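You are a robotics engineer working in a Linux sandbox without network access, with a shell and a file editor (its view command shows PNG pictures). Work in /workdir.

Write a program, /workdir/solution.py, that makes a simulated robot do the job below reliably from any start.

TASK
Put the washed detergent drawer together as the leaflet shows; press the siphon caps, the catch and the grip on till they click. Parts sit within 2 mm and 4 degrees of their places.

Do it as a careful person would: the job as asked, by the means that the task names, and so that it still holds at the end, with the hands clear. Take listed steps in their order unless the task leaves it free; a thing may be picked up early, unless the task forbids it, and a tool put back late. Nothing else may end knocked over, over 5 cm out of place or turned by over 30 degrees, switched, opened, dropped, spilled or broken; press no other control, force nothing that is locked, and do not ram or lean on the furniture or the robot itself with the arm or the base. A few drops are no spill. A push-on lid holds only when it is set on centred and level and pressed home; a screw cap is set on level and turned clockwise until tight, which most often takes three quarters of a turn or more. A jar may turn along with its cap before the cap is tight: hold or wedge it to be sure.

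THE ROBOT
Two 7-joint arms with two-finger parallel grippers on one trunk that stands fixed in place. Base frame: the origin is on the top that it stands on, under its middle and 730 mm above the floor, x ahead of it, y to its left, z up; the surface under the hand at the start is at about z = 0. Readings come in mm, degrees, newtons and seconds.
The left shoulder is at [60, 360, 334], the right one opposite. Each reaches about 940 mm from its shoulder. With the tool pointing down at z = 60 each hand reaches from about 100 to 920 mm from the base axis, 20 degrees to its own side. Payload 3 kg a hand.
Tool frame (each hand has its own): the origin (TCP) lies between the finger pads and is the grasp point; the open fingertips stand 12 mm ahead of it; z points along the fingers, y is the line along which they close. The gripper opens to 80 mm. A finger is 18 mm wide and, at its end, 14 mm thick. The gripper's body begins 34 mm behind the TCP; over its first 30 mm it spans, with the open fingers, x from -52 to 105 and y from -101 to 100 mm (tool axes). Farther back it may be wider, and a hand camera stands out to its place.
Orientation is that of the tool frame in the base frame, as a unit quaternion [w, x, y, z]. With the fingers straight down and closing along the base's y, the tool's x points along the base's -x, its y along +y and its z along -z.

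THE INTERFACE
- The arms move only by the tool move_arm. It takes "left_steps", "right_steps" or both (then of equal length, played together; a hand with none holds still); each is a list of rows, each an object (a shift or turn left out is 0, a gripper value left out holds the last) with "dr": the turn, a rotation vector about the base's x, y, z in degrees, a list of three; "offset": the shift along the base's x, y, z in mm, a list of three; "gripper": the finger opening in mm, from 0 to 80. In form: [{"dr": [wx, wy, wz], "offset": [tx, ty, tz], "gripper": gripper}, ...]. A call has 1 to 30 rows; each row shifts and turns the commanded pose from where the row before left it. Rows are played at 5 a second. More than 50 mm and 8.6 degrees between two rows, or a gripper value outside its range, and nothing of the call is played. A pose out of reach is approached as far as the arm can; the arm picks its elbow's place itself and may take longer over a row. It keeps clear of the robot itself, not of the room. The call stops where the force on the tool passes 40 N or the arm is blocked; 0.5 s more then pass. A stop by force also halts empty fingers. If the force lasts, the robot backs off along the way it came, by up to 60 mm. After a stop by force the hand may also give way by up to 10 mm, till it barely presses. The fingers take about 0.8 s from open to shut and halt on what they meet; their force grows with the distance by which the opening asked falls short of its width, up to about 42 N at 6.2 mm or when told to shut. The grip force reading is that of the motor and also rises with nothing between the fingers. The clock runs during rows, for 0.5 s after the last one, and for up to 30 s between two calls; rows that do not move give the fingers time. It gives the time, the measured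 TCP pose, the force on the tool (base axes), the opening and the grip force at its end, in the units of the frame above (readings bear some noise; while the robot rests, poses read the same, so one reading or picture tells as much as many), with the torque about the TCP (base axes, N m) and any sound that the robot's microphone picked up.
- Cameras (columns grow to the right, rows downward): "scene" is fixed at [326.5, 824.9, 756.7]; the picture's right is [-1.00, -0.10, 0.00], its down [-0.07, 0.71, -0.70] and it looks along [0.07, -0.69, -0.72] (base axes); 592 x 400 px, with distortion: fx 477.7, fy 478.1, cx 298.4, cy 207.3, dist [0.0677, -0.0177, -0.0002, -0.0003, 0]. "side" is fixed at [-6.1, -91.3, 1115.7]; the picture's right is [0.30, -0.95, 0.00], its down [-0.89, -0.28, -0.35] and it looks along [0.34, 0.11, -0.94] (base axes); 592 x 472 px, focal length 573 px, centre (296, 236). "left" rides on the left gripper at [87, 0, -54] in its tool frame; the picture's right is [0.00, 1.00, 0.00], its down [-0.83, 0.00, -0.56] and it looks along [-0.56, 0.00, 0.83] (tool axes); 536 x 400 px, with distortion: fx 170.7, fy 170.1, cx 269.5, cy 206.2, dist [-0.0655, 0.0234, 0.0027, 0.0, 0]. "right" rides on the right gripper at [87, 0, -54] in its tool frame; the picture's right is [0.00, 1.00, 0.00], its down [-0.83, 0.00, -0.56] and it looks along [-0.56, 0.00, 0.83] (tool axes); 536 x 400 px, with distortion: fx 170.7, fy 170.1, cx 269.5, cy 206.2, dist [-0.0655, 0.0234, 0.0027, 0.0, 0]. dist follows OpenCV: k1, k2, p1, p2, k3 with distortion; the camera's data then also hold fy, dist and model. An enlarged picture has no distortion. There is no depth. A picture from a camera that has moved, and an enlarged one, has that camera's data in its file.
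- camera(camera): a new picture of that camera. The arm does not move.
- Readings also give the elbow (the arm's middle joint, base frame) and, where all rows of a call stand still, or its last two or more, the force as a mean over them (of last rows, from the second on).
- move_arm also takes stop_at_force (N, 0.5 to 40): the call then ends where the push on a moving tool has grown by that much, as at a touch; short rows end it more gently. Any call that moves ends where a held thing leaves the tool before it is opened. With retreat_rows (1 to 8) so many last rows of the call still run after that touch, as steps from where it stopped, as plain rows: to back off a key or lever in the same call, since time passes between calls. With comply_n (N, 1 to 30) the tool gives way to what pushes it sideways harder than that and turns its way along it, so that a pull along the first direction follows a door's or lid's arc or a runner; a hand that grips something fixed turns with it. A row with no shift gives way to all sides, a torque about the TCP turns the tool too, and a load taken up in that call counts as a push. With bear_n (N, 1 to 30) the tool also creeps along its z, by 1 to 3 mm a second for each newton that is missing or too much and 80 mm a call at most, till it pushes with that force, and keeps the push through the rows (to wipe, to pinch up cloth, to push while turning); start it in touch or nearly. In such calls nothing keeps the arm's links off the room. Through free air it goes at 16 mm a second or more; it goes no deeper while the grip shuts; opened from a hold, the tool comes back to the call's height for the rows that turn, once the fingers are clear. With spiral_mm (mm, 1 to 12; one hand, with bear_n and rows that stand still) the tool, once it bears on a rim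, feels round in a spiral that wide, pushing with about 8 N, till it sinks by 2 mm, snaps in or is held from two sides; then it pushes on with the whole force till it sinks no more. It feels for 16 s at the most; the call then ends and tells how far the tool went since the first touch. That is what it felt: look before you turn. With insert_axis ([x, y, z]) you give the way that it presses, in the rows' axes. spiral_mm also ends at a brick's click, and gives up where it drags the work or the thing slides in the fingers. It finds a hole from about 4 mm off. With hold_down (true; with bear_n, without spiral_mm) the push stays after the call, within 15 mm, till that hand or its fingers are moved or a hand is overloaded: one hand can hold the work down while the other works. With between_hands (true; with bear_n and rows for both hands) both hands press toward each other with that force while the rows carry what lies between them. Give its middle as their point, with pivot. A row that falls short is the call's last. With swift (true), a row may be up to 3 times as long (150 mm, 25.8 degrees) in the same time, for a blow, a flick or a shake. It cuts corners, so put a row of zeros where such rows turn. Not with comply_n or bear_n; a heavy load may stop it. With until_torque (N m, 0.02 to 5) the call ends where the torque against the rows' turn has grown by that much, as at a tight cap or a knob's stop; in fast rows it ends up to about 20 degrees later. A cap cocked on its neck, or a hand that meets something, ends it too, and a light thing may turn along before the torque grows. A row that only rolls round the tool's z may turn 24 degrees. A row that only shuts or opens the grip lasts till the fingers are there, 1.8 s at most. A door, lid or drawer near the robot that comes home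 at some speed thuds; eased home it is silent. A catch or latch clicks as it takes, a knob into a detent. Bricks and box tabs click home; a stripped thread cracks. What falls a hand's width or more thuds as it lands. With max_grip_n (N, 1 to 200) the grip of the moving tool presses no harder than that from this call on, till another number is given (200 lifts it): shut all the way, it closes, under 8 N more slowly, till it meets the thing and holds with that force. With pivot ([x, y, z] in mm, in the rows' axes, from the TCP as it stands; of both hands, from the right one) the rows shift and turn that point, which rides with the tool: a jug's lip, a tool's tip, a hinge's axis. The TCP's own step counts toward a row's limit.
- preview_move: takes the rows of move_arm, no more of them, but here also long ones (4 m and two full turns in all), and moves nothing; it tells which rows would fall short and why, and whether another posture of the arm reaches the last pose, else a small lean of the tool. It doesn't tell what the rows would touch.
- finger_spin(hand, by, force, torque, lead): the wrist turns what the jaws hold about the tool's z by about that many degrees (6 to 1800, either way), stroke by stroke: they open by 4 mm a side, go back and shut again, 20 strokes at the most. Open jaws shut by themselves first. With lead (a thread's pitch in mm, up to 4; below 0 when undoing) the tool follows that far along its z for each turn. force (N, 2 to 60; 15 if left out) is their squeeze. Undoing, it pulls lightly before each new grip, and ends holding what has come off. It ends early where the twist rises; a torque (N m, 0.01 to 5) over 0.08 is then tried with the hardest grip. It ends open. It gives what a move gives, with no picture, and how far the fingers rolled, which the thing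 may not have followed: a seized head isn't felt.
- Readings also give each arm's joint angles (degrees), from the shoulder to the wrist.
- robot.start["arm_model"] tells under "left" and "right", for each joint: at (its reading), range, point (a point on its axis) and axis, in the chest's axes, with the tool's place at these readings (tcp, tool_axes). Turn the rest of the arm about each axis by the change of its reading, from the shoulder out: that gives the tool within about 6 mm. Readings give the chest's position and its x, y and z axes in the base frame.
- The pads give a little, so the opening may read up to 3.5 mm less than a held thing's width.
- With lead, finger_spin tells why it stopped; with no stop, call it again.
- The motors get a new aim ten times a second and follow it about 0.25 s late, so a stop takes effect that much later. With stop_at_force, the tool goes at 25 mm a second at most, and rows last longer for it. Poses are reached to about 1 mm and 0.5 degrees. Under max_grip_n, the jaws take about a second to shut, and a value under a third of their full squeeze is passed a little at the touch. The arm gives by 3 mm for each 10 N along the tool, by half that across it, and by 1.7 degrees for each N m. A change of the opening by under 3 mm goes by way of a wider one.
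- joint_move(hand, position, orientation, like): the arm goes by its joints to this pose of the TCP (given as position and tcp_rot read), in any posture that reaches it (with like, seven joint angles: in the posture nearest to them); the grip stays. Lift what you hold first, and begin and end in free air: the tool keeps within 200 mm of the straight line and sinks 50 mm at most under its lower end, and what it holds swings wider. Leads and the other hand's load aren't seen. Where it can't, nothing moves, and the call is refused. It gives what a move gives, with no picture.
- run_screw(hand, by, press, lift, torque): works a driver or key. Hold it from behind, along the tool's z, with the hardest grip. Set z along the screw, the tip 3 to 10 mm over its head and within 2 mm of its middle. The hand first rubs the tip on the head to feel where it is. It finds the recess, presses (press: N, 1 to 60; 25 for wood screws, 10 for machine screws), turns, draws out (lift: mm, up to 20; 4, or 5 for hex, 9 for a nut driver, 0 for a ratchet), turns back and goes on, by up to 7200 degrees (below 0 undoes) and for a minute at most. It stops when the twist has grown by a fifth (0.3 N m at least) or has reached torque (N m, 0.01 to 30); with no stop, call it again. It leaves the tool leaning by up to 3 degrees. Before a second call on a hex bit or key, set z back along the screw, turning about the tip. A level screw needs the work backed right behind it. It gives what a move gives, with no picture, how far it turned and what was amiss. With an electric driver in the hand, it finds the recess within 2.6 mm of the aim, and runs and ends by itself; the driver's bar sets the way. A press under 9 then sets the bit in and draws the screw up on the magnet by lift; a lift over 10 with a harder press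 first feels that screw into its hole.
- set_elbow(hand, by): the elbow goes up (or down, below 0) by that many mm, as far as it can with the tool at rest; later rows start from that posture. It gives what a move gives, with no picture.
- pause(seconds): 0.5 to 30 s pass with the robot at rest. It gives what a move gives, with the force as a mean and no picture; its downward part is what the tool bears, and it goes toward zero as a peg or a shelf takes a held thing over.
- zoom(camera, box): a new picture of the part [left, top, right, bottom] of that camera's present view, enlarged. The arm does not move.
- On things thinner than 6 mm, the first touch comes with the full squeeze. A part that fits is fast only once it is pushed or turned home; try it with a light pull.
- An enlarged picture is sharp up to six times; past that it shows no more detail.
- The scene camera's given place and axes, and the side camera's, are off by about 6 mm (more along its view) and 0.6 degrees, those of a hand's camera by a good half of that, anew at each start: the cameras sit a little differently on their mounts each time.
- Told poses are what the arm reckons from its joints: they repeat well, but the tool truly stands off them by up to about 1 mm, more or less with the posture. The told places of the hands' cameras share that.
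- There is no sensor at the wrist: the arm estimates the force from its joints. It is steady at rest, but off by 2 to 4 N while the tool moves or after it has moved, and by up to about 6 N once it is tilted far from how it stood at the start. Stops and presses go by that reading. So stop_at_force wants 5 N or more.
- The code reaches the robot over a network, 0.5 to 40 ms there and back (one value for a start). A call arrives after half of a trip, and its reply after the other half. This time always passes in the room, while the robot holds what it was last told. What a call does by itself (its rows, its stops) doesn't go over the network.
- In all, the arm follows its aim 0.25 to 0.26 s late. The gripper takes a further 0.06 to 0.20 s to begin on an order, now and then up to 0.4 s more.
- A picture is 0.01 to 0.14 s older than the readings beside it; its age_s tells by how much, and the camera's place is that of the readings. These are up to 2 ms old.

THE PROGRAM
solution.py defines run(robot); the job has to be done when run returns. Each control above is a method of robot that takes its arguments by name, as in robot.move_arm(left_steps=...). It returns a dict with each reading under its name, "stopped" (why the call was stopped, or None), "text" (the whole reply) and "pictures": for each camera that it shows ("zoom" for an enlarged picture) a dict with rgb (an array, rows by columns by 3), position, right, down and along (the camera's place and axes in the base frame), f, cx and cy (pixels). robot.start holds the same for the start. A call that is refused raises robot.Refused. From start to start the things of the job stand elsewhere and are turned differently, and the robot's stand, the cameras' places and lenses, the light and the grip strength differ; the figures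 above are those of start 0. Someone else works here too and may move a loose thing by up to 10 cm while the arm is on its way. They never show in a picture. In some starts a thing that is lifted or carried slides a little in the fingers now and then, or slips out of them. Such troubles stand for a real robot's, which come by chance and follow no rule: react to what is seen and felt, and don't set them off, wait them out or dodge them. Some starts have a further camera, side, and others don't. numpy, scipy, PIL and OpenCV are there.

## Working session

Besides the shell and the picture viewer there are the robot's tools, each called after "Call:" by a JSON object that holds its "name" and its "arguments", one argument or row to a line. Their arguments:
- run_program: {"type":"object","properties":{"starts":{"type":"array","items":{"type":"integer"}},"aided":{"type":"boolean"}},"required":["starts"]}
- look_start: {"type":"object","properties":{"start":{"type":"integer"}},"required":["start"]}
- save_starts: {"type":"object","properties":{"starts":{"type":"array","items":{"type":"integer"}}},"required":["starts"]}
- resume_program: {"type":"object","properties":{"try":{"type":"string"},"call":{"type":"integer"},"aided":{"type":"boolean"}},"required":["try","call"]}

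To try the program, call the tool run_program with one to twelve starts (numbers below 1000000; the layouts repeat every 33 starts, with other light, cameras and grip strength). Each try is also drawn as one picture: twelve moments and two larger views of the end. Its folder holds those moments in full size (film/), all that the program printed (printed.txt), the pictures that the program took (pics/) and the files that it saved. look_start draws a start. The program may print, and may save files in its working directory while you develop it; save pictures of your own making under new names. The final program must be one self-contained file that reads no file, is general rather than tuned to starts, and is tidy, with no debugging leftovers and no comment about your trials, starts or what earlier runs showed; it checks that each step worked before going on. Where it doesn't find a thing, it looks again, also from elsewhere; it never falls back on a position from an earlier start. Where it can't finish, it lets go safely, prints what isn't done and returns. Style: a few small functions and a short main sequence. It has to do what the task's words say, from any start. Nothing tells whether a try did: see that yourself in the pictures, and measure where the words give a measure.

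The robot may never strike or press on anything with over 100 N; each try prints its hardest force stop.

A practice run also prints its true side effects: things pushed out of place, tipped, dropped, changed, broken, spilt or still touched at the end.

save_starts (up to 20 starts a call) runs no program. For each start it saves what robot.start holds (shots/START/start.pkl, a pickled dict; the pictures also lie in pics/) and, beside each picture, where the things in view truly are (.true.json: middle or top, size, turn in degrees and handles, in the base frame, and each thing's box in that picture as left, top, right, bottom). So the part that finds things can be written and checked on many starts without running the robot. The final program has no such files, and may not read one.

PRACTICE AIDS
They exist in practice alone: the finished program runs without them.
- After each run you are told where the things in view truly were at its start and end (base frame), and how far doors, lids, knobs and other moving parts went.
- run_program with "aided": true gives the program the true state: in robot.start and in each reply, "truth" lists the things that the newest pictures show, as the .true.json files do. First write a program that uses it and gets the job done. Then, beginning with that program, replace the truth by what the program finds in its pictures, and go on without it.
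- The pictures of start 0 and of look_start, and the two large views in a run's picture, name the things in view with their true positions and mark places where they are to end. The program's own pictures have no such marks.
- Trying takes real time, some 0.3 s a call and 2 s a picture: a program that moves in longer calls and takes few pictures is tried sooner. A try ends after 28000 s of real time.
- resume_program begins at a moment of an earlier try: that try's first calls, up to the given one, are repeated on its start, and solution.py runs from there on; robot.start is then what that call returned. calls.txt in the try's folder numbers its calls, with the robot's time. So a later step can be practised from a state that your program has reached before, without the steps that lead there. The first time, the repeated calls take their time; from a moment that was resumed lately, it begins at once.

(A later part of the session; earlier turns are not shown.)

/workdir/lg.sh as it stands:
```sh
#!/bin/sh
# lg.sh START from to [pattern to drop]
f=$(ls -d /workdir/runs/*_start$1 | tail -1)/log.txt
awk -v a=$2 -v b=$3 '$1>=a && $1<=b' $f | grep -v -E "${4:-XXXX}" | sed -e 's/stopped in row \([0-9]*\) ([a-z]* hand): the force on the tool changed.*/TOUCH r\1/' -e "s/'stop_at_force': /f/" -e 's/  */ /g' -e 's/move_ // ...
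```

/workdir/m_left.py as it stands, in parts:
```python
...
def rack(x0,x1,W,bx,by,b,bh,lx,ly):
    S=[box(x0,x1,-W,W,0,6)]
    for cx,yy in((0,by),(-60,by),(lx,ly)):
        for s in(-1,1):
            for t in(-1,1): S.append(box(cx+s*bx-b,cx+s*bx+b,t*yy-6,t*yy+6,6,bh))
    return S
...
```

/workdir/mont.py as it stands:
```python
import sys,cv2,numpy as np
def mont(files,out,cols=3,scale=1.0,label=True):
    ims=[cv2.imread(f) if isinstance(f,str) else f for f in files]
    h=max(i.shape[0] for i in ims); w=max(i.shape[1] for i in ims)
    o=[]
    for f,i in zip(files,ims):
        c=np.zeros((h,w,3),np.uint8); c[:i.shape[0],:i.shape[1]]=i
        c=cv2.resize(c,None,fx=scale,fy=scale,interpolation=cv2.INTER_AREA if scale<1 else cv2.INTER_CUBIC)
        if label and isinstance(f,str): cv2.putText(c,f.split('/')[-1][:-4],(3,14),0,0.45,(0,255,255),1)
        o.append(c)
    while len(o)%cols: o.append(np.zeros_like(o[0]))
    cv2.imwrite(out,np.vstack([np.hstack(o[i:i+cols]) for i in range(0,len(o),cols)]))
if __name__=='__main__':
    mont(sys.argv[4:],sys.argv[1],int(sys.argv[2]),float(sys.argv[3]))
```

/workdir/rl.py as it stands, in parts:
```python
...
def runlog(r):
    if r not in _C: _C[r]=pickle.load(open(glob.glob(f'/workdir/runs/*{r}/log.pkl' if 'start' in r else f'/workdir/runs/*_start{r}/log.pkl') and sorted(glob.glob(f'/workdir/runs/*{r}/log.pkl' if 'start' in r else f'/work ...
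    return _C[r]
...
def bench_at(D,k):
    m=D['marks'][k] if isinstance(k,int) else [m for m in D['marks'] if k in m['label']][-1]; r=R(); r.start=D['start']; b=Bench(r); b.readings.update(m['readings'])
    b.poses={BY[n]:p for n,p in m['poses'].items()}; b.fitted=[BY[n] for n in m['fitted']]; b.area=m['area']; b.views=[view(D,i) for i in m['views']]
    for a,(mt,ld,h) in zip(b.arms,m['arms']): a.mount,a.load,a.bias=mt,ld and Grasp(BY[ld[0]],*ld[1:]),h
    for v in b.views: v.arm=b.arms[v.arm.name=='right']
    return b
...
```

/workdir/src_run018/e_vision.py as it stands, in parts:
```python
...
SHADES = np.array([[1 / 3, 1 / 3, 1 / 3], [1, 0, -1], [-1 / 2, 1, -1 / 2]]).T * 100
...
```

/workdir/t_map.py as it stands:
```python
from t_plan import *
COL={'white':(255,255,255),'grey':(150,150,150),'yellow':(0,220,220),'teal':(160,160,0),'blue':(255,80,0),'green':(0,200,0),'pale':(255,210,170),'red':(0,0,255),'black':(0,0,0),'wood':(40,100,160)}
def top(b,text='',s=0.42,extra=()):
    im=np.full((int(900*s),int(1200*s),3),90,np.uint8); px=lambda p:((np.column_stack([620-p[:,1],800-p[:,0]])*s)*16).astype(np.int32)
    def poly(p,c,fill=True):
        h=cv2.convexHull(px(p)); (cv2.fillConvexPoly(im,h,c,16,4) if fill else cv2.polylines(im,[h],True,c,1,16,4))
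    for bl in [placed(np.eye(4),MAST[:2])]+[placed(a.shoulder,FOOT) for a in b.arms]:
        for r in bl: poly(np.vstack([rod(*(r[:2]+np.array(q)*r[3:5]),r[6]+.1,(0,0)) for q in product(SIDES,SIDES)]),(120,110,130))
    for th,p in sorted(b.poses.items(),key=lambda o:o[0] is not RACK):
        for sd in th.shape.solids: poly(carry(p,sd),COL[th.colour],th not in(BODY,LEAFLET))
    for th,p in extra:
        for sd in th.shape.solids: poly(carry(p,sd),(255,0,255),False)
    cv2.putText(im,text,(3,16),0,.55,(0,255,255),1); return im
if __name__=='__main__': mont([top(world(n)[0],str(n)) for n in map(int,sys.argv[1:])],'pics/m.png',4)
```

```bash
cd /workdir && ./lg.sh 115 132 290 'go [lr] joint.*w [0-9.]* *$|> inspect|> next_move|approach|> search|> look_ar' 150 | awk '!/ fit / || (++n % 1 == 0)' | grep -v -E "fit .*(match 0.[01])" | head -120
```

```text
 132 256 fit 52 view 34 liquid gate match 0.41 moved [-0.9 4.6 -2.7 1.8 -0. 0.4] [184.3 138.1 84.1] yaw -81.4 tilt 1.5
 136 260 fit 53 view 36 drawer body match 0.42 moved [-0.2 1.1 -0.4 0.1 0. 0.1] [238.7 109. -0.4] yaw -171.6 tilt 0.1
 139 264 fit 54 view 37 drawer body match 0.47 moved [ 0.8 -0.8 -0.4 0.1 0.1 -0.1] [239.5 108.2 -0.4] yaw -171.7 tilt 0.1
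 139 264 < aim right cpu 2 
 142 268 > press_home right
 143 268 press_home r 28 [ 0. 0. -60.5] {f8} -> [185.2, 132.3, 88.5] F [1.0, -0.1, -0.1] w 0.0 stopped in row 13 (right hand): the held thing left the
 144 271 press_home r 1 [0 0 0] -> [185.2, 132.1, 88.2] F [1.3, -0.3, 0.1] w 80.0 
 144 272 < FAILED press_home right : the liquid gate slipped out of the fingers
 145 272 insert r 11 [ 0. 0. 52.6] -> [185.2, 131.3, 141.2] F [0.2, 0.5, -0.6] w 80.0 
 145 275 < FAILED insert right : the liquid gate slipped out of the fingers
 147 278 fit 55 view 38 liquid gate match 0.48 moved [ 1.9 1.4 0.2 -0.2 0.4 0.3] [187.4 135.5 0.3] yaw -81.5 tilt 0.6
 147 278 fit 56 view 38 liquid gate match 0.48 moved [-0. 0. -0.1 -0. 0. 0. ] [187.4 135.5 0.3] yaw -81.5 tilt 0.6
 147 278 < inspect liquid gate cpu 1 True
 147 278 < next_move liquid gate cpu 4 
 147 278 > pick right
 149 283 fit 57 view 39 liquid gate match 0.48 moved [ 0.4 0.1 2.7 2. -2.4 0.2] [187.8 135.6 3.1] yaw -81.3 tilt 2.7
 150 283 grab r 1 [0 0 0] -> [188.4, 135.3, 114.4] F [0.5, -1.0, 0.2] w 19.6 
 154 289 grab r 1 [0 0 0] -> [185.2, 133.7, 57.5] F [-0.2, 0.2, 1.0] w 3.6 
 155 290 pick r 9 [ 0. 0. 85.] -> [185.0, 133.0, 142.5] F [1.1, 0.0, -5.4] w 3.6 
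 155 292 < pick right cpu 0 
 155 292 < next_move liquid gate cpu 0 
 155 292 > insert right
 156 293 > aim right
 157 293 fit 58 view 40 liquid gate match 0.30 moved [-0.2 -0.5 -0.6 -1. -0.5 0.2] [185.9 133.6 86.4] yaw -81.5 tilt 0.8
 157 293 fit 59 view 40 liquid gate match 0.31 moved [-0.2 -0.1 9.4 -0.7 -0.5 0.2] [185.8 134. 86.3] yaw -81.5 tilt 0.6
 157 293 fit 60 view 40 liquid gate match 0.33 moved [ 0.2 -4. 6.7 1. 0.3 -0.1] [185.2 137.7 94.2] yaw -81.9 tilt 9.3
 157 293 fit 61 view 40 liquid gate match 0.34 moved [-0.1 -2.9 2.9 2.9 0.5 -0.1] [187.1 123.7 90.4] yaw -81.8 tilt 4.8
 157 293 fit 63 view 40 liquid gate match 0.28 moved [-0.7 0.6 -5. -3.2 -0.6 -0.1] [183. 151.5 84.5] yaw -81.8 tilt 15.0
 157 293 fit 64 view 40 liquid gate match 0.24 moved [-1.2 5.5 0.8 -3.6 -0.7 0.3] [187.2 122.8 90.6] yaw -81.4 tilt 21.4
 166 307 < inspect drawer body cpu 6 False
 176 322 < look_around cpu 1 
 176 322 < search drawer body cpu 7 [ 99. 546.6 1.1] yaw -49.4 tilt 0.0
 181 352 < inspect drawer body cpu 21 False
 185 361 < inspect drawer body cpu 6 False
 189 374 < inspect drawer body cpu 6 False
 189 374 > survey
 199 391 < survey cpu 0 
 199 391 < search drawer body cpu 4 [241.2 112.1 3.7] yaw -171.7 tilt 0.0
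 204 402 < inspect drawer body cpu 6 False
 204 402 < FAILED aim right : the drawer body was not found
 204 402 < FAILED insert right : the drawer body was not found
 204 402 < next_move liquid gate cpu 0 
 204 402 > insert right
 204 402 > aim right
 205 402 fit 116 view 61 liquid gate match 0.29 moved [-0.7 -0.1 -7.4 3.4 0.3 0.3] [185.2 134.2 79.7] yaw -81.3 tilt 3.6
 205 402 fit 117 view 61 liquid gate match 0.29 moved [-0.7 -0.3 2.6 3.2 0.3 0.3] [185.3 134.1 79.6] yaw -81.3 tilt 3.5
 205 402 fit 118 view 61 liquid gate match 0.28 moved [-0.5 -2.3 -2.7 3.1 0.6 0. ] [184.4 139.6 84.8] yaw -81.6 tilt 11.4
 205 402 fit 119 view 61 liquid gate match 0.26 moved [-0.1 -3.4 -1.3 5.4 0.9 0.5] [186.9 123.4 86.3] yaw -81.1 tilt 2.3
 205 402 fit 120 view 61 liquid gate match 0.28 moved [-0.4 -2.4 8.5 0.1 -0.1 0.3] [185.5 131.9 77.5] yaw -81.3 tilt 0.3
 205 402 fit 121 view 61 liquid gate match 0.37 moved [-0.7 -0.9 -3. -1.2 -0.1 -0.1] [182.9 150.2 86.5] yaw -81.8 tilt 17.1
 208 408 fit 122 view 63 drawer body match 0.20 moved [ 4.5 4. -0. -0. 0. 0.6] [244.1 112.1 -0. ] yaw -171.1 tilt 0.0
 213 417 < inspect drawer body cpu 6 False
 223 432 < look_around cpu 1 
 223 432 < search drawer body cpu 6 [242.5 105.3 -0.8] yaw -167.1 tilt 0.0
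 228 445 < inspect drawer body cpu 6 False
 233 455 < inspect drawer body cpu 5 False
 237 463 < inspect drawer body cpu 5 False
 237 463 > survey
 248 481 < survey cpu 0 
 248 481 < search drawer body cpu 6 [240.1 107. 2.7] yaw -172.0 tilt 0.0
 252 493 < inspect drawer body cpu 6 False
 256 503 < inspect drawer body cpu 5 False
 256 503 < FAILED aim right : the drawer body was not found
 256 503 < FAILED insert right : the drawer body was not found
 256 503 < next_move liquid gate cpu 0 
 256 503 > insert right
 256 503 > aim right
 257 503 fit 183 view 84 liquid gate match 0.46 moved [-0.6 1.1 -1.1 -0.5 -0.3 0. ] [185.6 135.3 87. ] yaw -81.7 tilt 0.7
 260 508 fit 184 view 86 drawer body match 0.28 moved [-3.3 5.2 -0.2 -0. -0. -2. ] [236.2 113.3 -0.2] yaw -173.7 tilt 0.0
 263 512 fit 185 view 87 drawer body match 0.47 moved [-0.7 9.5 -0.4 -0.1 0.1 -0.2] [235.5 122.9 -0.4] yaw -173.9 tilt 0.1
 263 512 < aim right cpu 2 
 266 516 > press_home right
 267 516 press_home r 28 [ 0. 0. -62.2] {f8} -> [182.9, 143.5, 108.1] F [0.9, 0.0, 1.9] w 3.6 TOUCH r7
 268 518 feel_around r 29 [ 0. -0. 0.] {'bear_n': 6, 'insert_axis': [0, 0, -1]} -> [183.6, 143.1, 107.7] F [-0.6, -1.1, 6.3] w 3.6 
 269 524 press_home r 27 [ 0. 0. -53.4] {f8} -> [183.3, 143.4, 107.4] F [0.2, -0.9, 1.7] w 3.6 TOUCH r3
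 269 526 < FAILED press_home right : the liquid gate did not go home
 270 526 insert r 8 [ 0. 0. 35.9] -> [182.6, 142.7, 143.4] F [0.0, 0.1, -1.2] w 3.6 
 270 528 < FAILED insert right : the liquid gate did not go home
 270 528 < next_move liquid gate cpu 2 
 270 528 > set_down right
 273 534 set_down r 19 [ -1. -0.5 -38. ] {f6} -> [397.1, -490.9, 54.3] F [-0.4, -0.9, 2.1] w 3.6 TOUCH r19
 274 539 release r 1 [0 0 0] -> [396.7, -491.8, 54.2] F [-0.3, 0.0, 0.8] w 13.6 
 275 541 release r 6 [ 0.2 -0.3 60. ] -> [397.4, -492.6, 114.1] F [-0.4, -0.8, -0.7] w 80.0 
 275 543 < set_down right cpu 0 
 277 545 fit 186 view 88 liquid gate match 0.32 moved [-2.3 11. -2. 0.3 -0.5 -0.3] [ 396.2 -487.8 -2. ] yaw 89.6 tilt 0.6
 277 545 fit 187 view 88 liquid gate match 0.27 moved [-0.4 0.5 -0.4 0.3 -0.4 0.2] [ 395.5 -487.4 -0.4] yaw 89.8 tilt 0.5
 280 550 fit 188 view 89 liquid gate match 0.31 moved [ 1.3 0.7 -1.9 -0.2 -0.6 0.1] [ 397.2 -487.2 -1.9] yaw 89.7 tilt 0.7
 280 550 fit 189 view 88 liquid gate match 0.27 moved [-1.3 -0.2 -0.4 0.3 -0.5 0.1] [ 395.6 -487.4 -0.4] yaw 89.9 tilt 0.6
 280 550 fit 190 view 89 liquid gate match 0.23 moved [-1. -1.3 -0.2 -0.3 -0.4 -0.8] [ 395.8 -488.4 -0.2] yaw 89.0 tilt 0.5
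 281 550 DEVIATES [ -41.1 2.4 18.2 150.3 2.5 37.1 -169. ] [-23.0, 2.3, 0.2, 150.5, 3.8, 36.8, -170.1]
 282 553 fit 191 view 90 liquid gate match 0.46 moved [-0.5 -0.5 0.1 0.1 -0.5 -0.2] [ 396.3 -487.7 0.1] yaw 89.6 tilt 0.5
 282 553 fit 192 view 88 liquid gate match 0.28 moved [-0.5 0.4 -0.4 0.3 -0.4 0.2] [ 395.5 -487.4 -0.4] yaw 89.8 tilt 0.5
 282 553 fit 193 view 89 liquid gate match 0.24 moved [-0.3 -0.7 -0.2 -0.3 -0.4 -0.6] [ 395.8 -488.5 -0.2] yaw 89.0 tilt 0.5
 282 553 fit 194 view 90 liquid gate match 0.46 moved [ 0.2 0.1 0.1 0.2 -0.5 -0. ] [ 396.3 -487.6 0.1] yaw 89.5 tilt 0.5
 282 553 < inspect liquid gate cpu 2 True
 282 553 < next_move liquid gate cpu 7 
 282 553 > pick right
 284 560 fit 195 view 91 liquid gate match 0.31 moved [ 0.4 0. -0.5 0.1 -0.3 1. ] [ 396.4 -487.7 -0.5] yaw 90.6 tilt 0.3
 285 560 grab r 1 [0 0 0] -> [395.7, -487.9, 114.1] F [1.0, -1.1, 1.0] w 19.8 
 289 566 grab r 1 [0 0 0] -> [395.6, -488.4, 52.9] F [0.0, -0.7, 0.1] w 3.6 
 290 567 pick r 4 [ 0. 0. 33.] -> [394.8, -488.2, 85.5] F [0.3, 0.0, -1.9] w 3.6 
 290 568 < pick right cpu 0 
 290 568 < next_move liquid gate cpu 0 
 290 568 > insert right
```

```bash
cd /workdir && ./lg.sh 115 158 166 'go [lr] joint.*w [0-9.]* *$' 150 | head -20;  python3 rl.py 115 3 0.7 f65 f66 f122 f184 f185 f54
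```

```text
 161 298 fit 65 view 42 drawer body match 0.18 moved [ 8. -2.3 0.1 0. 0. 0.5] [247.6 105.8 0.1] yaw -171.2 tilt 0.0
 161 298 > inspect drawer body
 164 302 fit 66 view 43 drawer body match 0.10 moved [-12.1 40. 1.1 -0. -0. 0.8] [227.4 148.1 1.1] yaw -170.9 tilt 0.0
 164 302 fit 67 view 43 drawer body match 0.11 moved [18.9 18.5 0.6 -0. -0. -2.6] [230. 122.4 0.6] yaw 5.7 tilt 0.0
 164 302 fit 68 view 43 drawer body match 0.12 moved [-0.4 0.6 0. -0. -0. -0. ] [229.7 123. 0. ] yaw 5.7 tilt 0.0
 164 302 fit 69 view 43 drawer body match 0.12 moved [ 1.1 0.7 0. -0. 0.1 0.1] [259.7 126. 0. ] yaw -174.1 tilt 0.1
 166 307 fit 70 view 44 drawer body match 0.12 moved [ -6.4 -37.5 -0.3 -0. -0. 0.4] [233.2 70.6 -0.3] yaw -171.2 tilt 0.0
 166 307 fit 71 view 44 drawer body match 0.12 moved [ 19.6 -19.4 -1.9 0. 0. 2.1] [230.8 84.6 -1.9] yaw 10.5 tilt 0.0
 166 307 fit 72 view 43 drawer body match 0.08 moved [ 3.4 0.8 -0.1 -0. 0.1 0.5] [236.6 71.4 -0.1] yaw -170.7 tilt 0.1
 166 307 fit 73 view 44 drawer body match 0.13 moved [-0.2 0.5 -0. -0. -0. 0.3] [232.9 71.1 -0. ] yaw -170.9 tilt 0.0
 166 307 fit 74 view 43 drawer body match 0.08 moved [ 0.3 0.6 0. 0. -0. -1.2] [205.1 66.9 0. ] yaw 7.5 tilt 0.0
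 166 307 fit 75 view 44 drawer body match 0.10 moved [ 0.7 0.1 -0. -0. 0. -0.2] [205.5 66.3 -0. ] yaw 8.5 tilt 0.0
 166 307 < inspect drawer body cpu 6 False
 166 307 > look_around
```

View /workdir/pics/m.png

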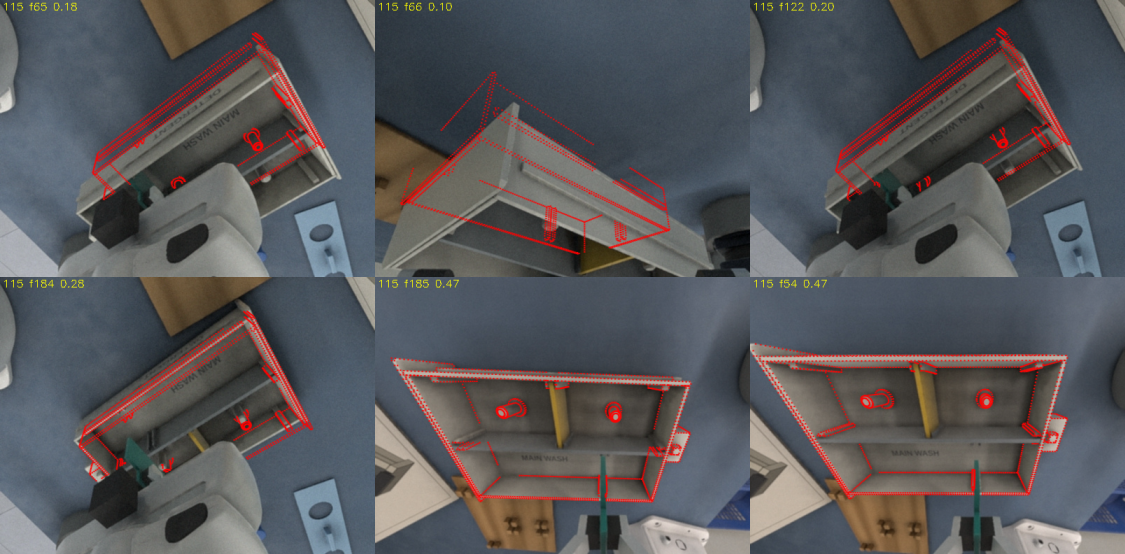

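```bash
cd /workdir && for r in "68 74" "88 93" "135 139" "162 166" "207 211" "486 490" "518 524" "532 537"; do ./lg.sh 121 $r ' fit |> inspect|> next_move' 330; echo; done
```

```text
 68 175 grab l 1 [0 0 0] -> [464.2, 317.6, 73.0] F [-0.7, -1.3, 0.2] w 67.0 
 69 176 approach l 6 [ -0.8 1.9 -29. ] {f12} -> [463.2, 319.4, 44.0] F [-1.1, -0.2, -1.5] w 67.0 
 70 178 approach l 4 [ 0.2 -0. -18. ] {f12} -> [463.4, 319.3, 25.9] F [-0.3, -1.1, 0.9] w 67.0 
 71 179 approach l 3 [ -0. 0. -11.9] {f12} -> [464.0, 318.8, 17.8] F [-2.8, 0.4, 9.2] w 67.2 
 72 180 release l 1 [0 0 0] -> [464.1, 318.9, 17.7] F [-3.3, 0.8, 8.6] w 67.2 
 73 181 release l 6 [ 0.7 0. 60. ] -> [463.6, 319.2, 73.7] F [-1.5, -1.3, -1.5] w 80.0 
 73 183 < FAILED pick left : the left arm fell short
 74 183 go l joint -> [489.9, 299.6, 105.7] F [-0.1, -1.3, -0.4] w 80.0 

 88 224 approach r 6 [ -1.9 0.2 -29.5] {f12} -> [466.0, 318.0, 44.3] F [-1.4, -1.6, 1.1] w 67.0 
 89 226 approach r 4 [ -0.9 0.4 -18.5] {f12} -> [465.1, 318.3, 25.5] F [-1.1, -0.7, 0.1] w 67.0 
 90 227 approach r 3 [ -0.1 0. -11.7] {f12} -> [465.4, 318.7, 18.1] F [0.0, -2.8, 2.2] w 67.0 TOUCH r3
 91 229 release r 1 [0 0 0] -> [465.0, 318.5, 18.3] F [-0.1, -2.0, 1.7] w 67.0 
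 92 229 release r 6 [ 0.4 0.7 60. ] -> [465.0, 319.6, 77.8] F [-0.3, -0.9, 0.2] w 80.0 
 92 231 < FAILED pick right : the right arm met something
 92 231 > survey
 93 231 go r joint -> [604.1, -47.8, 493.9] F [-0.3, -0.3, 0.7] w 80.0 

 135 348 approach l 4 [ -0.3 -0.2 -18.2] {f12} -> [465.5, 317.5, 26.7] F [-0.8, 0.0, 0.3] w 67.0 
 136 350 approach l 3 [ -0.1 -0.1 -12.2] {f12} -> [464.9, 318.0, 17.6] F [-1.2, -4.3, 6.5] w 67.2 
 137 351 release l 1 [0 0 0] -> [464.9, 318.0, 17.6] F [-1.0, -4.1, 6.6] w 67.0 
 138 351 release l 6 [ 1.4 0.5 60. ] -> [466.4, 318.1, 74.7] F [-1.6, -0.1, -0.5] w 80.0 
 138 353 < FAILED pick left : the left arm fell short
 139 353 go l joint -> [527.8, 326.6, 368.2] F [0.8, 0.2, 0.2] w 80.0 

 162 417 approach r 4 [ -0.8 -0.3 -17.6] {f12} -> [465.4, 317.8, 26.1] F [-0.4, -0.4, 3.0] w 67.0 
 163 418 approach r 3 [ -0.3 -0.1 -12.8] {f12} -> [465.4, 317.6, 17.5] F [-0.4, -0.1, 2.1] w 67.0 TOUCH r3
 164 420 release r 1 [0 0 0] -> [465.2, 317.8, 17.5] F [-0.2, 0.6, 1.7] w 67.0 
 165 420 release r 5 [ 1.1 0.3 60. ] -> [465.8, 318.5, 77.5] F [-1.2, -0.9, 1.2] w 80.0 
 165 422 < FAILED pick right : the right arm met something
 165 422 > survey
 166 422 go r joint -> [611.0, 94.4, 373.9] F [0.0, -0.1, 1.6] w 80.0 

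 207 535 approach l 4 [ -0.6 0.4 -17.3] {f12} -> [463.1, 319.6, 26.3] F [-1.6, -0.9, 0.1] w 67.0 
 208 536 approach l 3 [ 0.5 -0.2 -12.3] {f12} -> [463.8, 319.2, 17.7] F [-1.7, -1.2, -0.4] w 67.0 stops so far: 1, the hardest at 40 N stopped in row 3 (left hand): the force on the tool passed its limit at 40 N (the readings are from after the stop); the commanded pose is now the measured one
 209 537 release l 1 [0 0 0] -> [463.8, 319.2, 17.8] F [-1.8, -0.9, -1.1] w 67.0 stops so far: 1, the hardest at 40 N
 210 538 release l 6 [ 0.7 0. 60. ] -> [464.1, 319.9, 78.3] F [0.0, -1.5, -1.6] w 80.0 stops so far: 1, the hardest at 40 N
 210 540 < FAILED pick left : the left arm met something
 210 540 > survey
 211 540 go l joint -> [477.1, 332.7, 231.3] F [-0.6, -1.4, -1.6] w 80.0 stops so far: 1, the hardest at 40 N

 486 1065 approach l 6 [ -0.5 1.3 -29.4] {f12} -> [326.4, -305.6, 98.5] F [-2.0, -1.6, -1.3] w 38.2 stops so far: 1, the hardest at 40 N
 487 1066 approach l 4 [ 0.1 0.6 -18.6] {f12} -> [327.0, -305.6, 86.0] F [-1.4, 1.8, 9.1] w 38.2 stops so far: 1, the hardest at 40 N
 488 1068 release l 1 [0 0 0] -> [327.0, -305.6, 86.0] F [-1.2, 1.4, 9.2] w 38.2 stops so far: 1, the hardest at 40 N
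 489 1068 release l 5 [-0.4 -0. 60. ] -> [326.7, -304.0, 139.9] F [-0.2, -1.6, -0.8] w 79.8 stops so far: 1, the hardest at 40 N
 489 1070 < FAILED pick left : the left arm fell short
 490 1070 go l joint -> [341.1, -287.1, 138.6] F [-1.0, -2.2, -2.6] w 79.8 stops so far: 1, the hardest at 40 N

 518 1118 go l joint -> [355.6, -326.6, 137.1] F [-0.8, -3.1, -1.3] w 80.0 stops so far: 1, the hardest at 40 N
 519 1121 go l joint -> [372.9, -336.6, 139.0] F [-1.5, -2.4, 1.1] w 80.0 stops so far: 1, the hardest at 40 N
 520 1123 < inspect front panel cpu 3 True
 520 1123 < next_move front panel cpu 5 
 520 1123 > pick left
 521 1123 go l joint -> [329.7, -320.6, 130.4] F [-2.5, -1.4, -1.6] w 80.0 stops so far: 1, the hardest at 40 N
 522 1129 go l joint -> [312.6, -271.4, 128.0] F [-0.4, -1.7, 0.8] w 80.0 stops so far: 1, the hardest at 40 N
 523 1131 < FAILED pick left : the front panel is not where it was
 524 1131 go l joint -> [342.6, -289.9, 137.9] F [-1.5, -0.3, -1.6] w 80.0 stops so far: 1, the hardest at 40 N

 532 1146 grab l 1 [0 0 0] -> [312.3, -271.3, 127.8] F [1.7, -1.8, -1.5] w 38.5 stops so far: 1, the hardest at 40 N
 533 1147 approach l 7 [ -1. 0.7 -30.1] {f12} -> [311.0, -270.6, 97.9] F [0.1, -1.7, -1.0] w 38.5 stops so far: 1, the hardest at 40 N
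 534 1149 approach l 4 [ 0.3 -0. -18.2] {f12} -> [311.8, -270.7, 86.1] F [-1.9, -1.1, 1.0] w 38.5 stops so far: 1, the hardest at 40 N TOUCH r4
 535 1151 release l 1 [0 0 0] -> [311.8, -270.7, 86.1] F [-1.8, -0.8, 0.8] w 38.5 stops so far: 1, the hardest at 40 N
 536 1152 release l 5 [-0.4 0.1 60. ] -> [311.0, -271.0, 146.1] F [0.1, -1.2, -1.9] w 79.8 stops so far: 1, the hardest at 40 N
 536 1154 < FAILED pick left : the left arm met something
 536 1154 > survey
 537 1154 go l joint -> [495.7, 49.9, 318.5] F [-0.2, -3.1, -2.0] w 79.8 stops so far: 1, the hardest at 40 N
```

```bash
cd /workdir && cat > e8.py <<'E'
from rl import *
from t_map import top
D=runlog('018_start121')
ims=[]
for n in (68,88,486):
    k=[k for k,m in enumerate(D['marks']) if m['n']<=n][-1]; b=bench_at(D,k); ims.append(top(b,str(n))); print(b.area)
mont(ims,'pics/m.png',3)
E
python3 e8.py
```

```text
[[ -60. -780.]
 [ 780.  580.]]
[[ -60. -780.]
 [ 780.  580.]]
[[ -60. -780.]
 [ 780.  580.]]
```

View /workdir/pics/m.png

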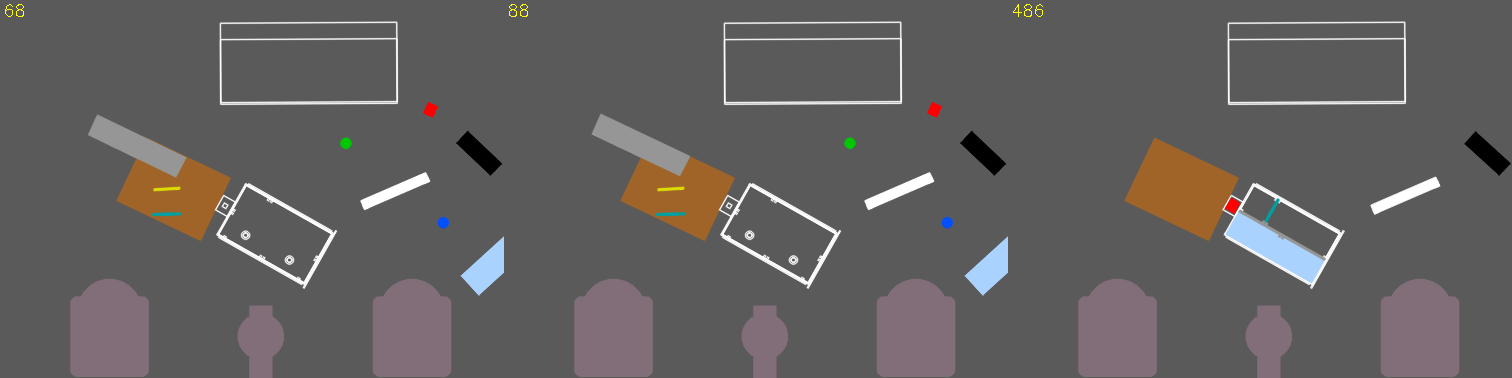

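```bash
cd /workdir && grep -E "rack" runs/018_start121/log.txt | cut -c1-150 | head -20; ./lg.sh 121 478 560 'go [lr] joint|> inspect|> next_move|approach|release|grab' 130 | grep -E "panel" | head -50
```

```text
  46    85 > search rack
  46    85 < search rack cpu 12 [350.4 207.8   0.2] yaw -25.4 tilt 0.0
  46    85 > inspect rack
  51   123    fit 6 view 14 rack match 0.14 moved [-15.1 -26.1  -1.7   0.1  -0.   -4. ] [335.3 181.7  -1.7] yaw -29.4 tilt 0.1
  51   123    fit 7 view 14 rack match 0.11 moved [-13.8 -22.5  -0.8  -0.   -0.   -4.6] [336.6 185.2  -0.8] yaw 60.0 tilt 0.0
  51   123    fit 8 view 14 rack match 0.13 moved [ 3.2 -0.9 -2.3  0.   0.  -3.2] [353.5 206.9  -2.3] yaw 151.4 tilt 0.0
  51   123    fit 9 view 14 rack match 0.11 moved [20.4  8.1  1.3 -0.  -0.  -1.4] [370.8 215.8   1.3] yaw -116.8 tilt 0.0
  51   123    fit 10 view 14 rack match 0.14 moved [-0.7  0.8 -0.1  0.1 -0.  -0.1] [334.5 182.5  -0.1] yaw -29.5 tilt 0.1
  51   123    fit 11 view 14 rack match 0.09 moved [ 0.3  2.1 -0.   0.   0.  -0.5] [335.5 183.8  -0. ] yaw 60.1 tilt 0.0
  51   123    fit 12 view 14 rack match 0.13 moved [ 0.3  0.4  0.  -0.  -0.   0.3] [335.6 182.1   0. ] yaw 150.9 tilt 0.0
  51   123    fit 13 view 14 rack match 0.09 moved [ 0.1  0.9 -0.  -0.   0.  -0.3] [335.4 182.6  -0. ] yaw -119.7 tilt 0.0
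  54   131    fit 14 view 15 rack match 0.18 moved [-1.3 -2.2  3.4 -0.  -0.  -0.1] [349.1 205.5   3.4] yaw -25.5 tilt 0.0
  54   131    fit 15 view 15 rack match 0.12 moved [-46.7 -32.    0.8  -0.   -0.   -0.2] [303.6 175.8   0.8] yaw 64.4 tilt 0.0
  54   131    fit 16 view 15 rack match 0.13 moved [-3.7 -5.6 -1.5 -0.   0.  -1.7] [346.7 202.2  -1.5] yaw 152.9 tilt 0.0
  54   131    fit 17 view 15 rack match 0.13 moved [-46.1 -31.    0.1  -0.   -0.    0. ] [304.3 176.7   0.1] yaw -115.4 tilt 0.0
  54   131    fit 18 view 14 rack match 0.12 moved [ 0.6 -1.2  0.1 -0.  -0.  -1.8] [349.7 204.4   0.1] yaw -27.3 tilt 0.0
  54   131    fit 19 view 15 rack match 0.15 moved [0.  0.2 0.  0.  0.  0.2] [349.2 205.7   0. ] yaw -25.3 tilt 0.0
  54   131    fit 20 view 14 rack match 0.10 moved [-2.5 -0.5  0.   0.  -0.   2.5] [346.6 205.1   0. ] yaw 67.0 tilt 0.0
  54   131    fit 21 view 15 rack match 0.10 moved [ 1.3 -1.2  0.  -0.   0.  -1.5] [350.5 204.3   0. ] yaw 63.0 tilt 0.0
  54   131    fit 22 view 14 rack match 0.13 moved [-0.4 -0.6  0.  -0.  -0.  -0.9] [348.7 205.    0. ] yaw 153.6 tilt 0.0
 478 1050 fit 592 view 113 front panel match 0.33 moved [-9.9 -4.9 0.3 0.2 -0.3 -0.1] [ 336. -324.5 0.3] yaw -156.6 tilt 0.4
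 478 1050 fit 593 view 113 front panel match 0.33 moved [-0.9 -0.2 2.2 0.1 -0.1 -0.1] [ 345. -319.8 2.2] yaw 23.4 tilt 0.1
 478 1050 fit 594 view 113 front panel match 0.29 moved [-0.9 -1.2 0.1 -0.1 -0.3 0.4] [ 344. -321.1 0.1] yaw 23.8 tilt 0.4
 478 1050 fit 595 view 113 front panel match 0.26 moved [-0.6 -1.2 -0.2 -0.1 -0.1 0.3] [ 344.3 -321. -0.2] yaw -156.3 tilt 0.1
 481 1055 fit 596 view 114 front panel match 0.27 moved [-0.4 -0.3 0.6 -0. -0.3 0. ] [ 344.5 -320.1 0.6] yaw 23.4 tilt 0.3
 481 1055 fit 597 view 114 front panel match 0.29 moved [-9.2 -4.7 -0.2 0.1 -0.2 -0. ] [ 335.7 -324.6 -0.2] yaw -156.6 tilt 0.2
 481 1055 fit 598 view 113 front panel match 0.33 moved [ 0.3 -0.1 0.1 0.2 -0.3 0. ] [ 335.9 -324.7 0.1] yaw -156.6 tilt 0.4
 481 1055 fit 599 view 114 front panel match 0.29 moved [ 0.2 0.1 -0. 0.1 -0.2 -0. ] [ 335.8 -324.6 -0. ] yaw -156.6 tilt 0.2
 481 1055 fit 600 view 113 front panel match 0.19 moved [-1.7 -0.6 0.2 0.1 -0.1 0.3] [ 333.9 -325.2 0.2] yaw 23.7 tilt 0.1
 481 1055 fit 601 view 114 front panel match 0.14 moved [-2.1 -0.9 0. -0.1 -0.1 -0. ] [ 333.4 -325.6 0. ] yaw 23.4 tilt 0.1
 481 1055 < inspect front panel cpu 3 True
 481 1055 < next_move front panel cpu 5 
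 484 1063 fit 602 view 115 front panel match 0.25 moved [-0.4 0.7 0. -0. 0. 0. ] [ 335.2 -323.9 0. ] yaw -156.6 tilt 0.0
 491 1072 fit 603 view 116 front panel match 0.31 moved [ 1.5 -1.4 0.6 0.3 -0.2 -0. ] [ 336.8 -325.3 0.6] yaw -156.6 tilt 0.3
 491 1072 fit 604 view 116 front panel match 0.31 moved [ 9.9 3. 1.7 0.1 -0.1 -0.2] [ 345.2 -320.9 1.7] yaw 23.3 tilt 0.2
 491 1072 fit 605 view 116 front panel match 0.28 moved [-0.5 -0.9 0. -0.1 -0.3 0.4] [ 344.6 -321.8 0. ] yaw 23.7 tilt 0.3
 491 1072 fit 606 view 116 front panel match 0.26 moved [-0.1 -1. -0.2 -0.1 -0.1 0.4] [ 345. -321.9 -0.2] yaw -156.4 tilt 0.1
 494 1077 fit 607 view 117 front panel match 0.26 moved [-0.5 0.8 0.4 0. -0.4 0.1] [ 344.6 -320.2 0.4] yaw 23.4 tilt 0.4
 494 1077 fit 608 view 117 front panel match 0.29 moved [-8.8 -4.3 0.1 0.1 -0.2 0.1] [ 336.3 -325.2 0.1] yaw -156.6 tilt 0.2
 494 1077 fit 609 view 116 front panel match 0.31 moved [ 0.5 -0.3 0.2 0.3 -0.3 0.1] [ 336.7 -325.5 0.2] yaw -156.6 tilt 0.4
 494 1077 fit 610 view 117 front panel match 0.29 moved [ 0.1 0.1 0. 0.1 -0.2 -0. ] [ 336.3 -325.2 0. ] yaw -156.7 tilt 0.2
 494 1077 fit 611 view 116 front panel match 0.20 moved [ 0.3 -0. -0. -0. 0.1 0.1] [ 336.5 -325.3 -0. ] yaw 23.5 tilt 0.1
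 494 1077 fit 612 view 117 front panel match 0.15 moved [-2.4 -0.9 0.1 -0.1 -0.1 0.1] [ 333.8 -326.1 0.1] yaw 23.4 tilt 0.1
 494 1077 < inspect front panel cpu 3 True
 494 1077 < next_move front panel cpu 5 
 497 1085 fit 613 view 118 front panel match 0.28 moved [-0.5 1.1 -0.1 -0.3 -0. 0.2] [ 335.7 -324.1 -0.1] yaw -156.5 tilt 0.3
 504 1095 fit 614 view 119 front panel match 0.31 moved [ 1.6 -1.9 0.8 0.2 -0.2 -0. ] [ 337.2 -325.9 0.8] yaw -156.5 tilt 0.3
 504 1095 fit 615 view 119 front panel match 0.31 moved [10.2 2.7 2. 0.1 -0.1 -0. ] [ 345.8 -321.3 2. ] yaw 23.5 tilt 0.2
 504 1095 fit 616 view 119 front panel match 0.29 moved [-0.8 -1.2 0. -0.1 -0.3 0.3] [ 344.9 -322.5 0. ] yaw 23.8 tilt 0.3
 504 1095 fit 617 view 119 front panel match 0.26 moved [-0.3 -1.2 -0.2 -0.1 -0.1 0.2] [ 345.4 -322.5 -0.2] yaw -156.3 tilt 0.1
 507 1100 fit 618 view 120 front panel match 0.24 moved [-0.2 -0.3 0.8 -0.2 0.1 0.1] [ 345.5 -321.6 0.8] yaw 23.6 tilt 0.3
 507 1100 fit 619 view 120 front panel match 0.28 moved [-8.9 -4.8 0.1 0.1 -0.2 -0.2] [ 336.8 -326.1 0.1] yaw -156.7 tilt 0.2
 507 1100 fit 620 view 119 front panel match 0.29 moved [ 0.5 0. 0.1 0.2 -0.3 0.2] [ 337.1 -326.2 0.1] yaw -156.5 tilt 0.4
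 507 1100 fit 621 view 120 front panel match 0.28 moved [ 0.1 0.1 0.1 0.2 -0.2 -0. ] [ 336.7 -326.1 0.1] yaw -156.7 tilt 0.2
 507 1100 fit 622 view 119 front panel match 0.20 moved [-0.3 1.4 -0.1 -0.1 0.1 0.3] [ 336.3 -324.8 -0.1] yaw 23.7 tilt 0.1
 507 1100 fit 623 view 120 front panel match 0.15 moved [-2.4 -1. 0.1 -0. -0.1 -0.1] [ 334.2 -327.2 0.1] yaw 23.3 tilt 0.1
 507 1100 < inspect front panel cpu 3 True
 507 1100 < next_move front panel cpu 5 
 510 1108 fit 624 view 121 front panel match 0.28 moved [-0.2 0.3 -0.1 -0.1 0.1 0.3] [ 336.5 -325.9 -0.1] yaw -156.3 tilt 0.1
 517 1118 fit 625 view 122 front panel match 0.31 moved [ 0.6 -0.6 0.5 0.2 -0.2 -0.1] [ 337.1 -326.4 0.5] yaw -156.5 tilt 0.3
 517 1118 fit 626 view 122 front panel match 0.31 moved [ 9.1 4. 1.7 0.1 -0.2 -0.2] [ 345.7 -321.9 1.7] yaw 23.5 tilt 0.2
 517 1118 fit 627 view 122 front panel match 0.31 moved [ 0.1 -0. 0.1 0.2 -0.3 0. ] [ 337.1 -326.6 0.1] yaw -156.4 tilt 0.4
 517 1118 fit 628 view 122 front panel match 0.20 moved [-0.3 0.2 -0.1 -0. 0.1 0.1] [ 336.7 -326.4 -0.1] yaw 23.6 tilt 0.1
 520 1123 fit 629 view 123 front panel match 0.28 moved [-0.3 0.3 -0.1 0.1 -0.2 -0.1] [ 336.7 -326.3 -0.1] yaw -156.6 tilt 0.2
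 520 1123 fit 630 view 123 front panel match 0.27 moved [ 8.4 4.6 0.4 -0.2 0.1 0.1] [ 345.4 -322. 0.4] yaw 23.6 tilt 0.2
 520 1123 fit 631 view 122 front panel match 0.31 moved [ 0.5 -0.2 0.1 0.2 -0.3 0.1] [ 337.1 -326.6 0.1] yaw -156.4 tilt 0.4
 520 1123 fit 632 view 123 front panel match 0.27 moved [ 0.2 0.1 0. 0.1 -0.2 0. ] [ 336.7 -326.3 0. ] yaw -156.6 tilt 0.2
 520 1123 fit 633 view 122 front panel match 0.20 moved [ 0.2 -0. -0.1 -0. 0.1 0.2] [ 336.7 -326.4 -0.1] yaw 23.6 tilt 0.1
 520 1123 fit 634 view 123 front panel match 0.13 moved [-2.1 -0.8 0.1 -0. -0.1 -0. ] [ 334.4 -327.2 0.1] yaw 23.4 tilt 0.1
 520 1123 < inspect front panel cpu 3 True
```

```bash
cd /workdir && ./lg.sh 121 537 620 'go [lr] joint|> inspect|> next_move|approach|release|grab' 130 | grep -E "panel" | cut -c1-130 | tail -22 | head -16; python3 rl.py 121 3 0.7 f10 f19 f598 f599 f602 w3
```

```text
 571 1214 fit 662 view 139 front panel match 0.20 moved [-6.5 0.7 -4. 0. -0.1 -0. ] [ 339.4 -321.3 -4. ] yaw -156.6 tilt 0.1
 571 1214 fit 663 view 137 front panel match 0.28 moved [-1. -1.2 0. -0.1 -0.3 0.3] [ 345.8 -323.1 0. ] yaw 23.6 tilt 0.3
 571 1214 fit 664 view 138 front panel match 0.28 moved [-1. -0.4 0. -0.3 0. 0.1] [ 345.8 -322.3 0. ] yaw 23.4 tilt 0.3
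 571 1214 fit 665 view 139 front panel match 0.39 moved [ 0.1 0.1 0.2 0.1 -0.1 -0. ] [ 346.9 -321.8 0.2] yaw 23.3 tilt 0.1
 571 1214 fit 666 view 137 front panel match 0.26 moved [-0.4 -1.3 -0.1 -0.1 -0.1 0.2] [ 346.3 -323.1 -0.1] yaw -156.4 tilt 0.1
 571 1214 fit 667 view 138 front panel match 0.22 moved [-1.1 -0.5 -0.3 -0.1 -0.1 -0. ] [ 345.6 -322.3 -0.3] yaw -156.7 tilt 0.1
 571 1214 fit 668 view 139 front panel match 0.14 moved [ 1.4 0.9 0.3 -0.1 0.1 -0.9] [ 348.1 -320.9 0.3] yaw -157.6 tilt 0.1
 571 1214 < inspect front panel cpu 5 True
 571 1214 < next_move front panel cpu 7 
 573 1221 fit 669 view 140 front panel match 0.32 moved [-0.5 -0.4 -0. 0.1 -0. 0.5] [ 346.3 -322.3 -0. ] yaw 23.8 tilt 0.1
 579 1230 < next_move front panel cpu 0 
 582 1233 fit 670 view 141 front panel match 0.33 moved [-0.6 -0. 0.4 0.3 -0.2 -0.4] [ 180.8 -142.3 87.3] yaw 60.0 tilt 0.8
 582 1233 fit 671 view 141 front panel match 0.32 moved [-0.7 -0.1 10.3 0.3 -0.2 -0.4] [ 180.8 -142.3 87.2] yaw 60.0 tilt 0.8
 582 1233 fit 672 view 141 front panel match 0.23 moved [-4.4 2.3 2.8 1.5 2.8 -0.1] [ 186.2 -145.2 90.5] yaw 60.3 tilt 4.4
 582 1233 fit 673 view 141 front panel match 0.18 moved [ 4.3 -2.3 -4.3 -2. -3.2 0.3] [ 176.6 -139.4 83.2] yaw 60.7 tilt 4.7
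 582 1233 fit 674 view 141 front panel match 0.26 moved [-0.5 0.6 12. -0. 0.1 0.2] [ 181. -141.7 80.9] yaw 60.6 tilt 0.6
```

View /workdir/pics/m.png

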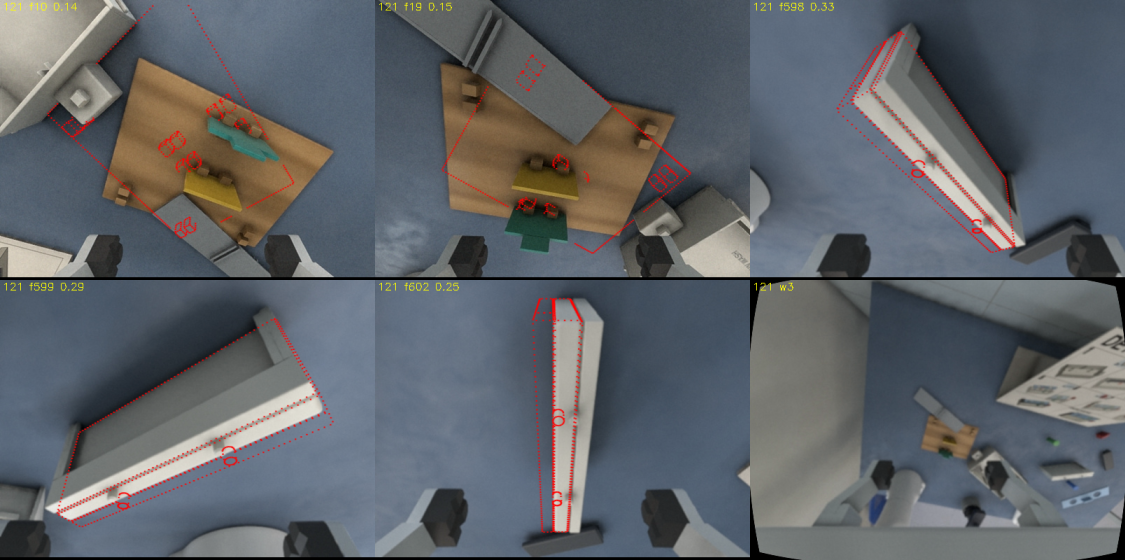

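```bash
cd /workdir && grep -c "inspect rack.*False" runs/01[0-8]*/log.txt | grep -v ":0"; cat ds.py | head -40; cat > e9.py <<'E'
from rl import *
def tab(rgb):
    sh=np.log(cv2.GaussianBlur(rgb.astype(np.float32),(0,0),.7)+12)@SHADES
    t=abs(sh[...,1]-np.percentile(sh[...,1],10)-2)<10
    return np.median(sh[t],0)
np.set_printoptions(precision=0,suppress=True,linewidth=200)
for r in (99,104,108,114,115,121,123,126,127,128,130,131):
    D=runlog('018_start%d'%r)
    for a in ('left','right'):
        W=np.array([tab(cv2.imdecode(v['jpg'],1)) for v in D['views'] if v['wide'] and v['arm']==a])
        print(r,a[0],tab(D['start']['pictures'][a]['rgb']),W.mean(0),W.min(0)-W.mean(0),W.max(0)-W.mean(0))
E
python3 e9.py
```

```text
runs/010_start40/log.txt:1
runs/011_start85/log.txt:1
runs/018_start115/log.txt:1
runs/018_start121/log.txt:1
"""offline access to the collected pictures through the program's own classes"""
import glob,pickle,time,sys,os
os.environ['OPENBLAS_NUM_THREADS']='1'
import numpy as np
np.set_printoptions(suppress=True,precision=2,linewidth=170)
for f in sorted(glob.glob('/workdir/src/[a-h]_*.py')): exec(compile(open(f).read(),f,'exec'))
from mont import mont
NAMES={'detergent drawer body':BODY,'leaflet':LEAFLET,'long divider':LONG,'short divider':SHORT,'liquid gate':GATE,'filling cover':COVER,'front panel':PANEL,'pull grip':GRIP,'release catch':CATCH}
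ALL=[LEAFLET,BODY,RACK]+STEPS; BY={t.name:t for t in ALL}
def true_poses(truth):
    out={}; caps=[STEPS[3],STEPS[4]]
    for t in truth:
        th=NAMES.get(t['name']) or caps.pop(0)
        tilt=90 if t['tilt']>45 else 0
        out[th]=shift(*t['centre'])@turn(Z,t['yaw'])@turn(X,tilt)@shift(*-th.shape.middle)
    if SHORT in out: out[RACK]=shift(*out[SHORT][:2,3])
    return out
class R: pass
def dataset(n,run='008'):
    L,S=pickle.load(open(f'/workdir/runs/{run}_start{n}/log.pkl','rb')); r=R(); r.start=S; b=Bench(r); V=[]
    for l in L:
        b.readings.update(l['state']); v=View(b.arms[l['cam']=='right'],l); v.tag=l['tag']; V.append(v)
    return b,V,true_poses(S['truth'])
RUNS=[35,37,42,44,50,52,57,59,63,65]
def draw(v,items,sc=1,screens=None,text=''):
    im=cv2.resize(v.rgb[:,:,::-1],None,fx=sc,fy=sc,interpolation=cv2.INTER_CUBIC if sc>1 else cv2.INTER_AREA)
    for th,pose in items:
        p=carry(pose,th.shape.edges(carry(inv(pose),v.camera[:3,3]))[0]); p=p[v.shows(p,np.zeros((0,16)) if screens is None else screens)]
        for q in v.pixels(p): cv2.circle(im,tuple((((q+.5)*sc-.5)*16).round().astype(int)),8,(0,255,255) if th is CATCH else (0,0,255),-1,cv2.LINE_AA,4)
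    cv2.putText(im,text,(3,14),0,0.5,(0,255,255),1)
    return im
99 l [444. -26.  -0.] [452. -24.  -1.] [-7. -1. -0.] [9. 1. 0.]
99 r [454. -32.  -2.] [459. -32.  -2.] [-3. -0. -0.] [3. 0. 0.]
104 l [468. -15.   0.] [475. -16.   0.] [-6. -0. -0.] [8. 1. 0.]
104 r [481. -14.  -1.] [474. -15.  -1.] [-6. -1. -0.] [8. 0. 0.]
108 l [461. -20.   2.] [460. -20.   2.] [-5. -1. -0.] [5. 1. 0.]
108 r [468. -18.   1.] [469. -18.   1.] [-3. -0. -0.] [2. 0. 0.]
114 l [459. -12.  -0.] [469. -13.  -0.] [-9. -1. -0.] [7. 1. 0.]
114 r [487. -21.  -1.] [486. -20.  -1.] [-3. -0. -0.] [3. 0. 0.]
115 l [439. -26.   1.] [444. -25.   1.] [-9. -2. -0.] [17.  3.  0.]
115 r [471. -21.  -1.] [468. -21.  -1.] [-5. -0. -0.] [3. 0. 0.]
121 l [459. -27.  -1.] [456. -27.  -1.] [-13.  -1.  -0.] [9. 1. 0.]
121 r [470. -23.  -0.] [464. -23.  -0.] [-11.  -0.  -0.] [8. 0. 0.]
123 l [432. -13.  -3.] [444. -12.  -3.] [-12.  -1.  -0.] [6. 0. 0.]
123 r [457. -30.  -2.] [456. -29.  -2.] [-10.  -0.  -0.] [7. 0. 0.]
126 l [439. -12.  -1.] [445. -12.  -1.] [-12.  -1.  -0.] [9. 0. 0.]
126 r [468. -26.  -1.] [472. -25.  -1.] [-4. -0. -0.] [3. 0. 0.]
127 l [430. -15.   1.] [427. -15.   1.] [-9. -1. -0.] [26.  1.  0.]
127 r [460. -20.  -1.] [456. -20.  -1.] [-3. -0. -0.] [7. 0. 0.]
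128 l [437. -27.   4.] [442. -27.   4.] [-14.  -1.  -0.] [13.  1.  0.]
128 r [453. -10.  -1.] [445. -10.  -1.] [-13.  -0.  -0.] [6. 0. 0.]
130 l [447. -24.  -1.] [461. -23.  -1.] [-9. -1. -0.] [5. 1. 0.]
130 r [477. -11.   2.] [460. -11.   2.] [-18.  -2.  -0.] [12.  3.  0.]
131 l [431. -15.   1.] [452. -14.   1.] [-9. -1. -0.] [9. 1. 0.]
131 r [474. -24.   1.] [468. -24.   1.] [-8. -0. -0.] [7. 0. 0.]
```

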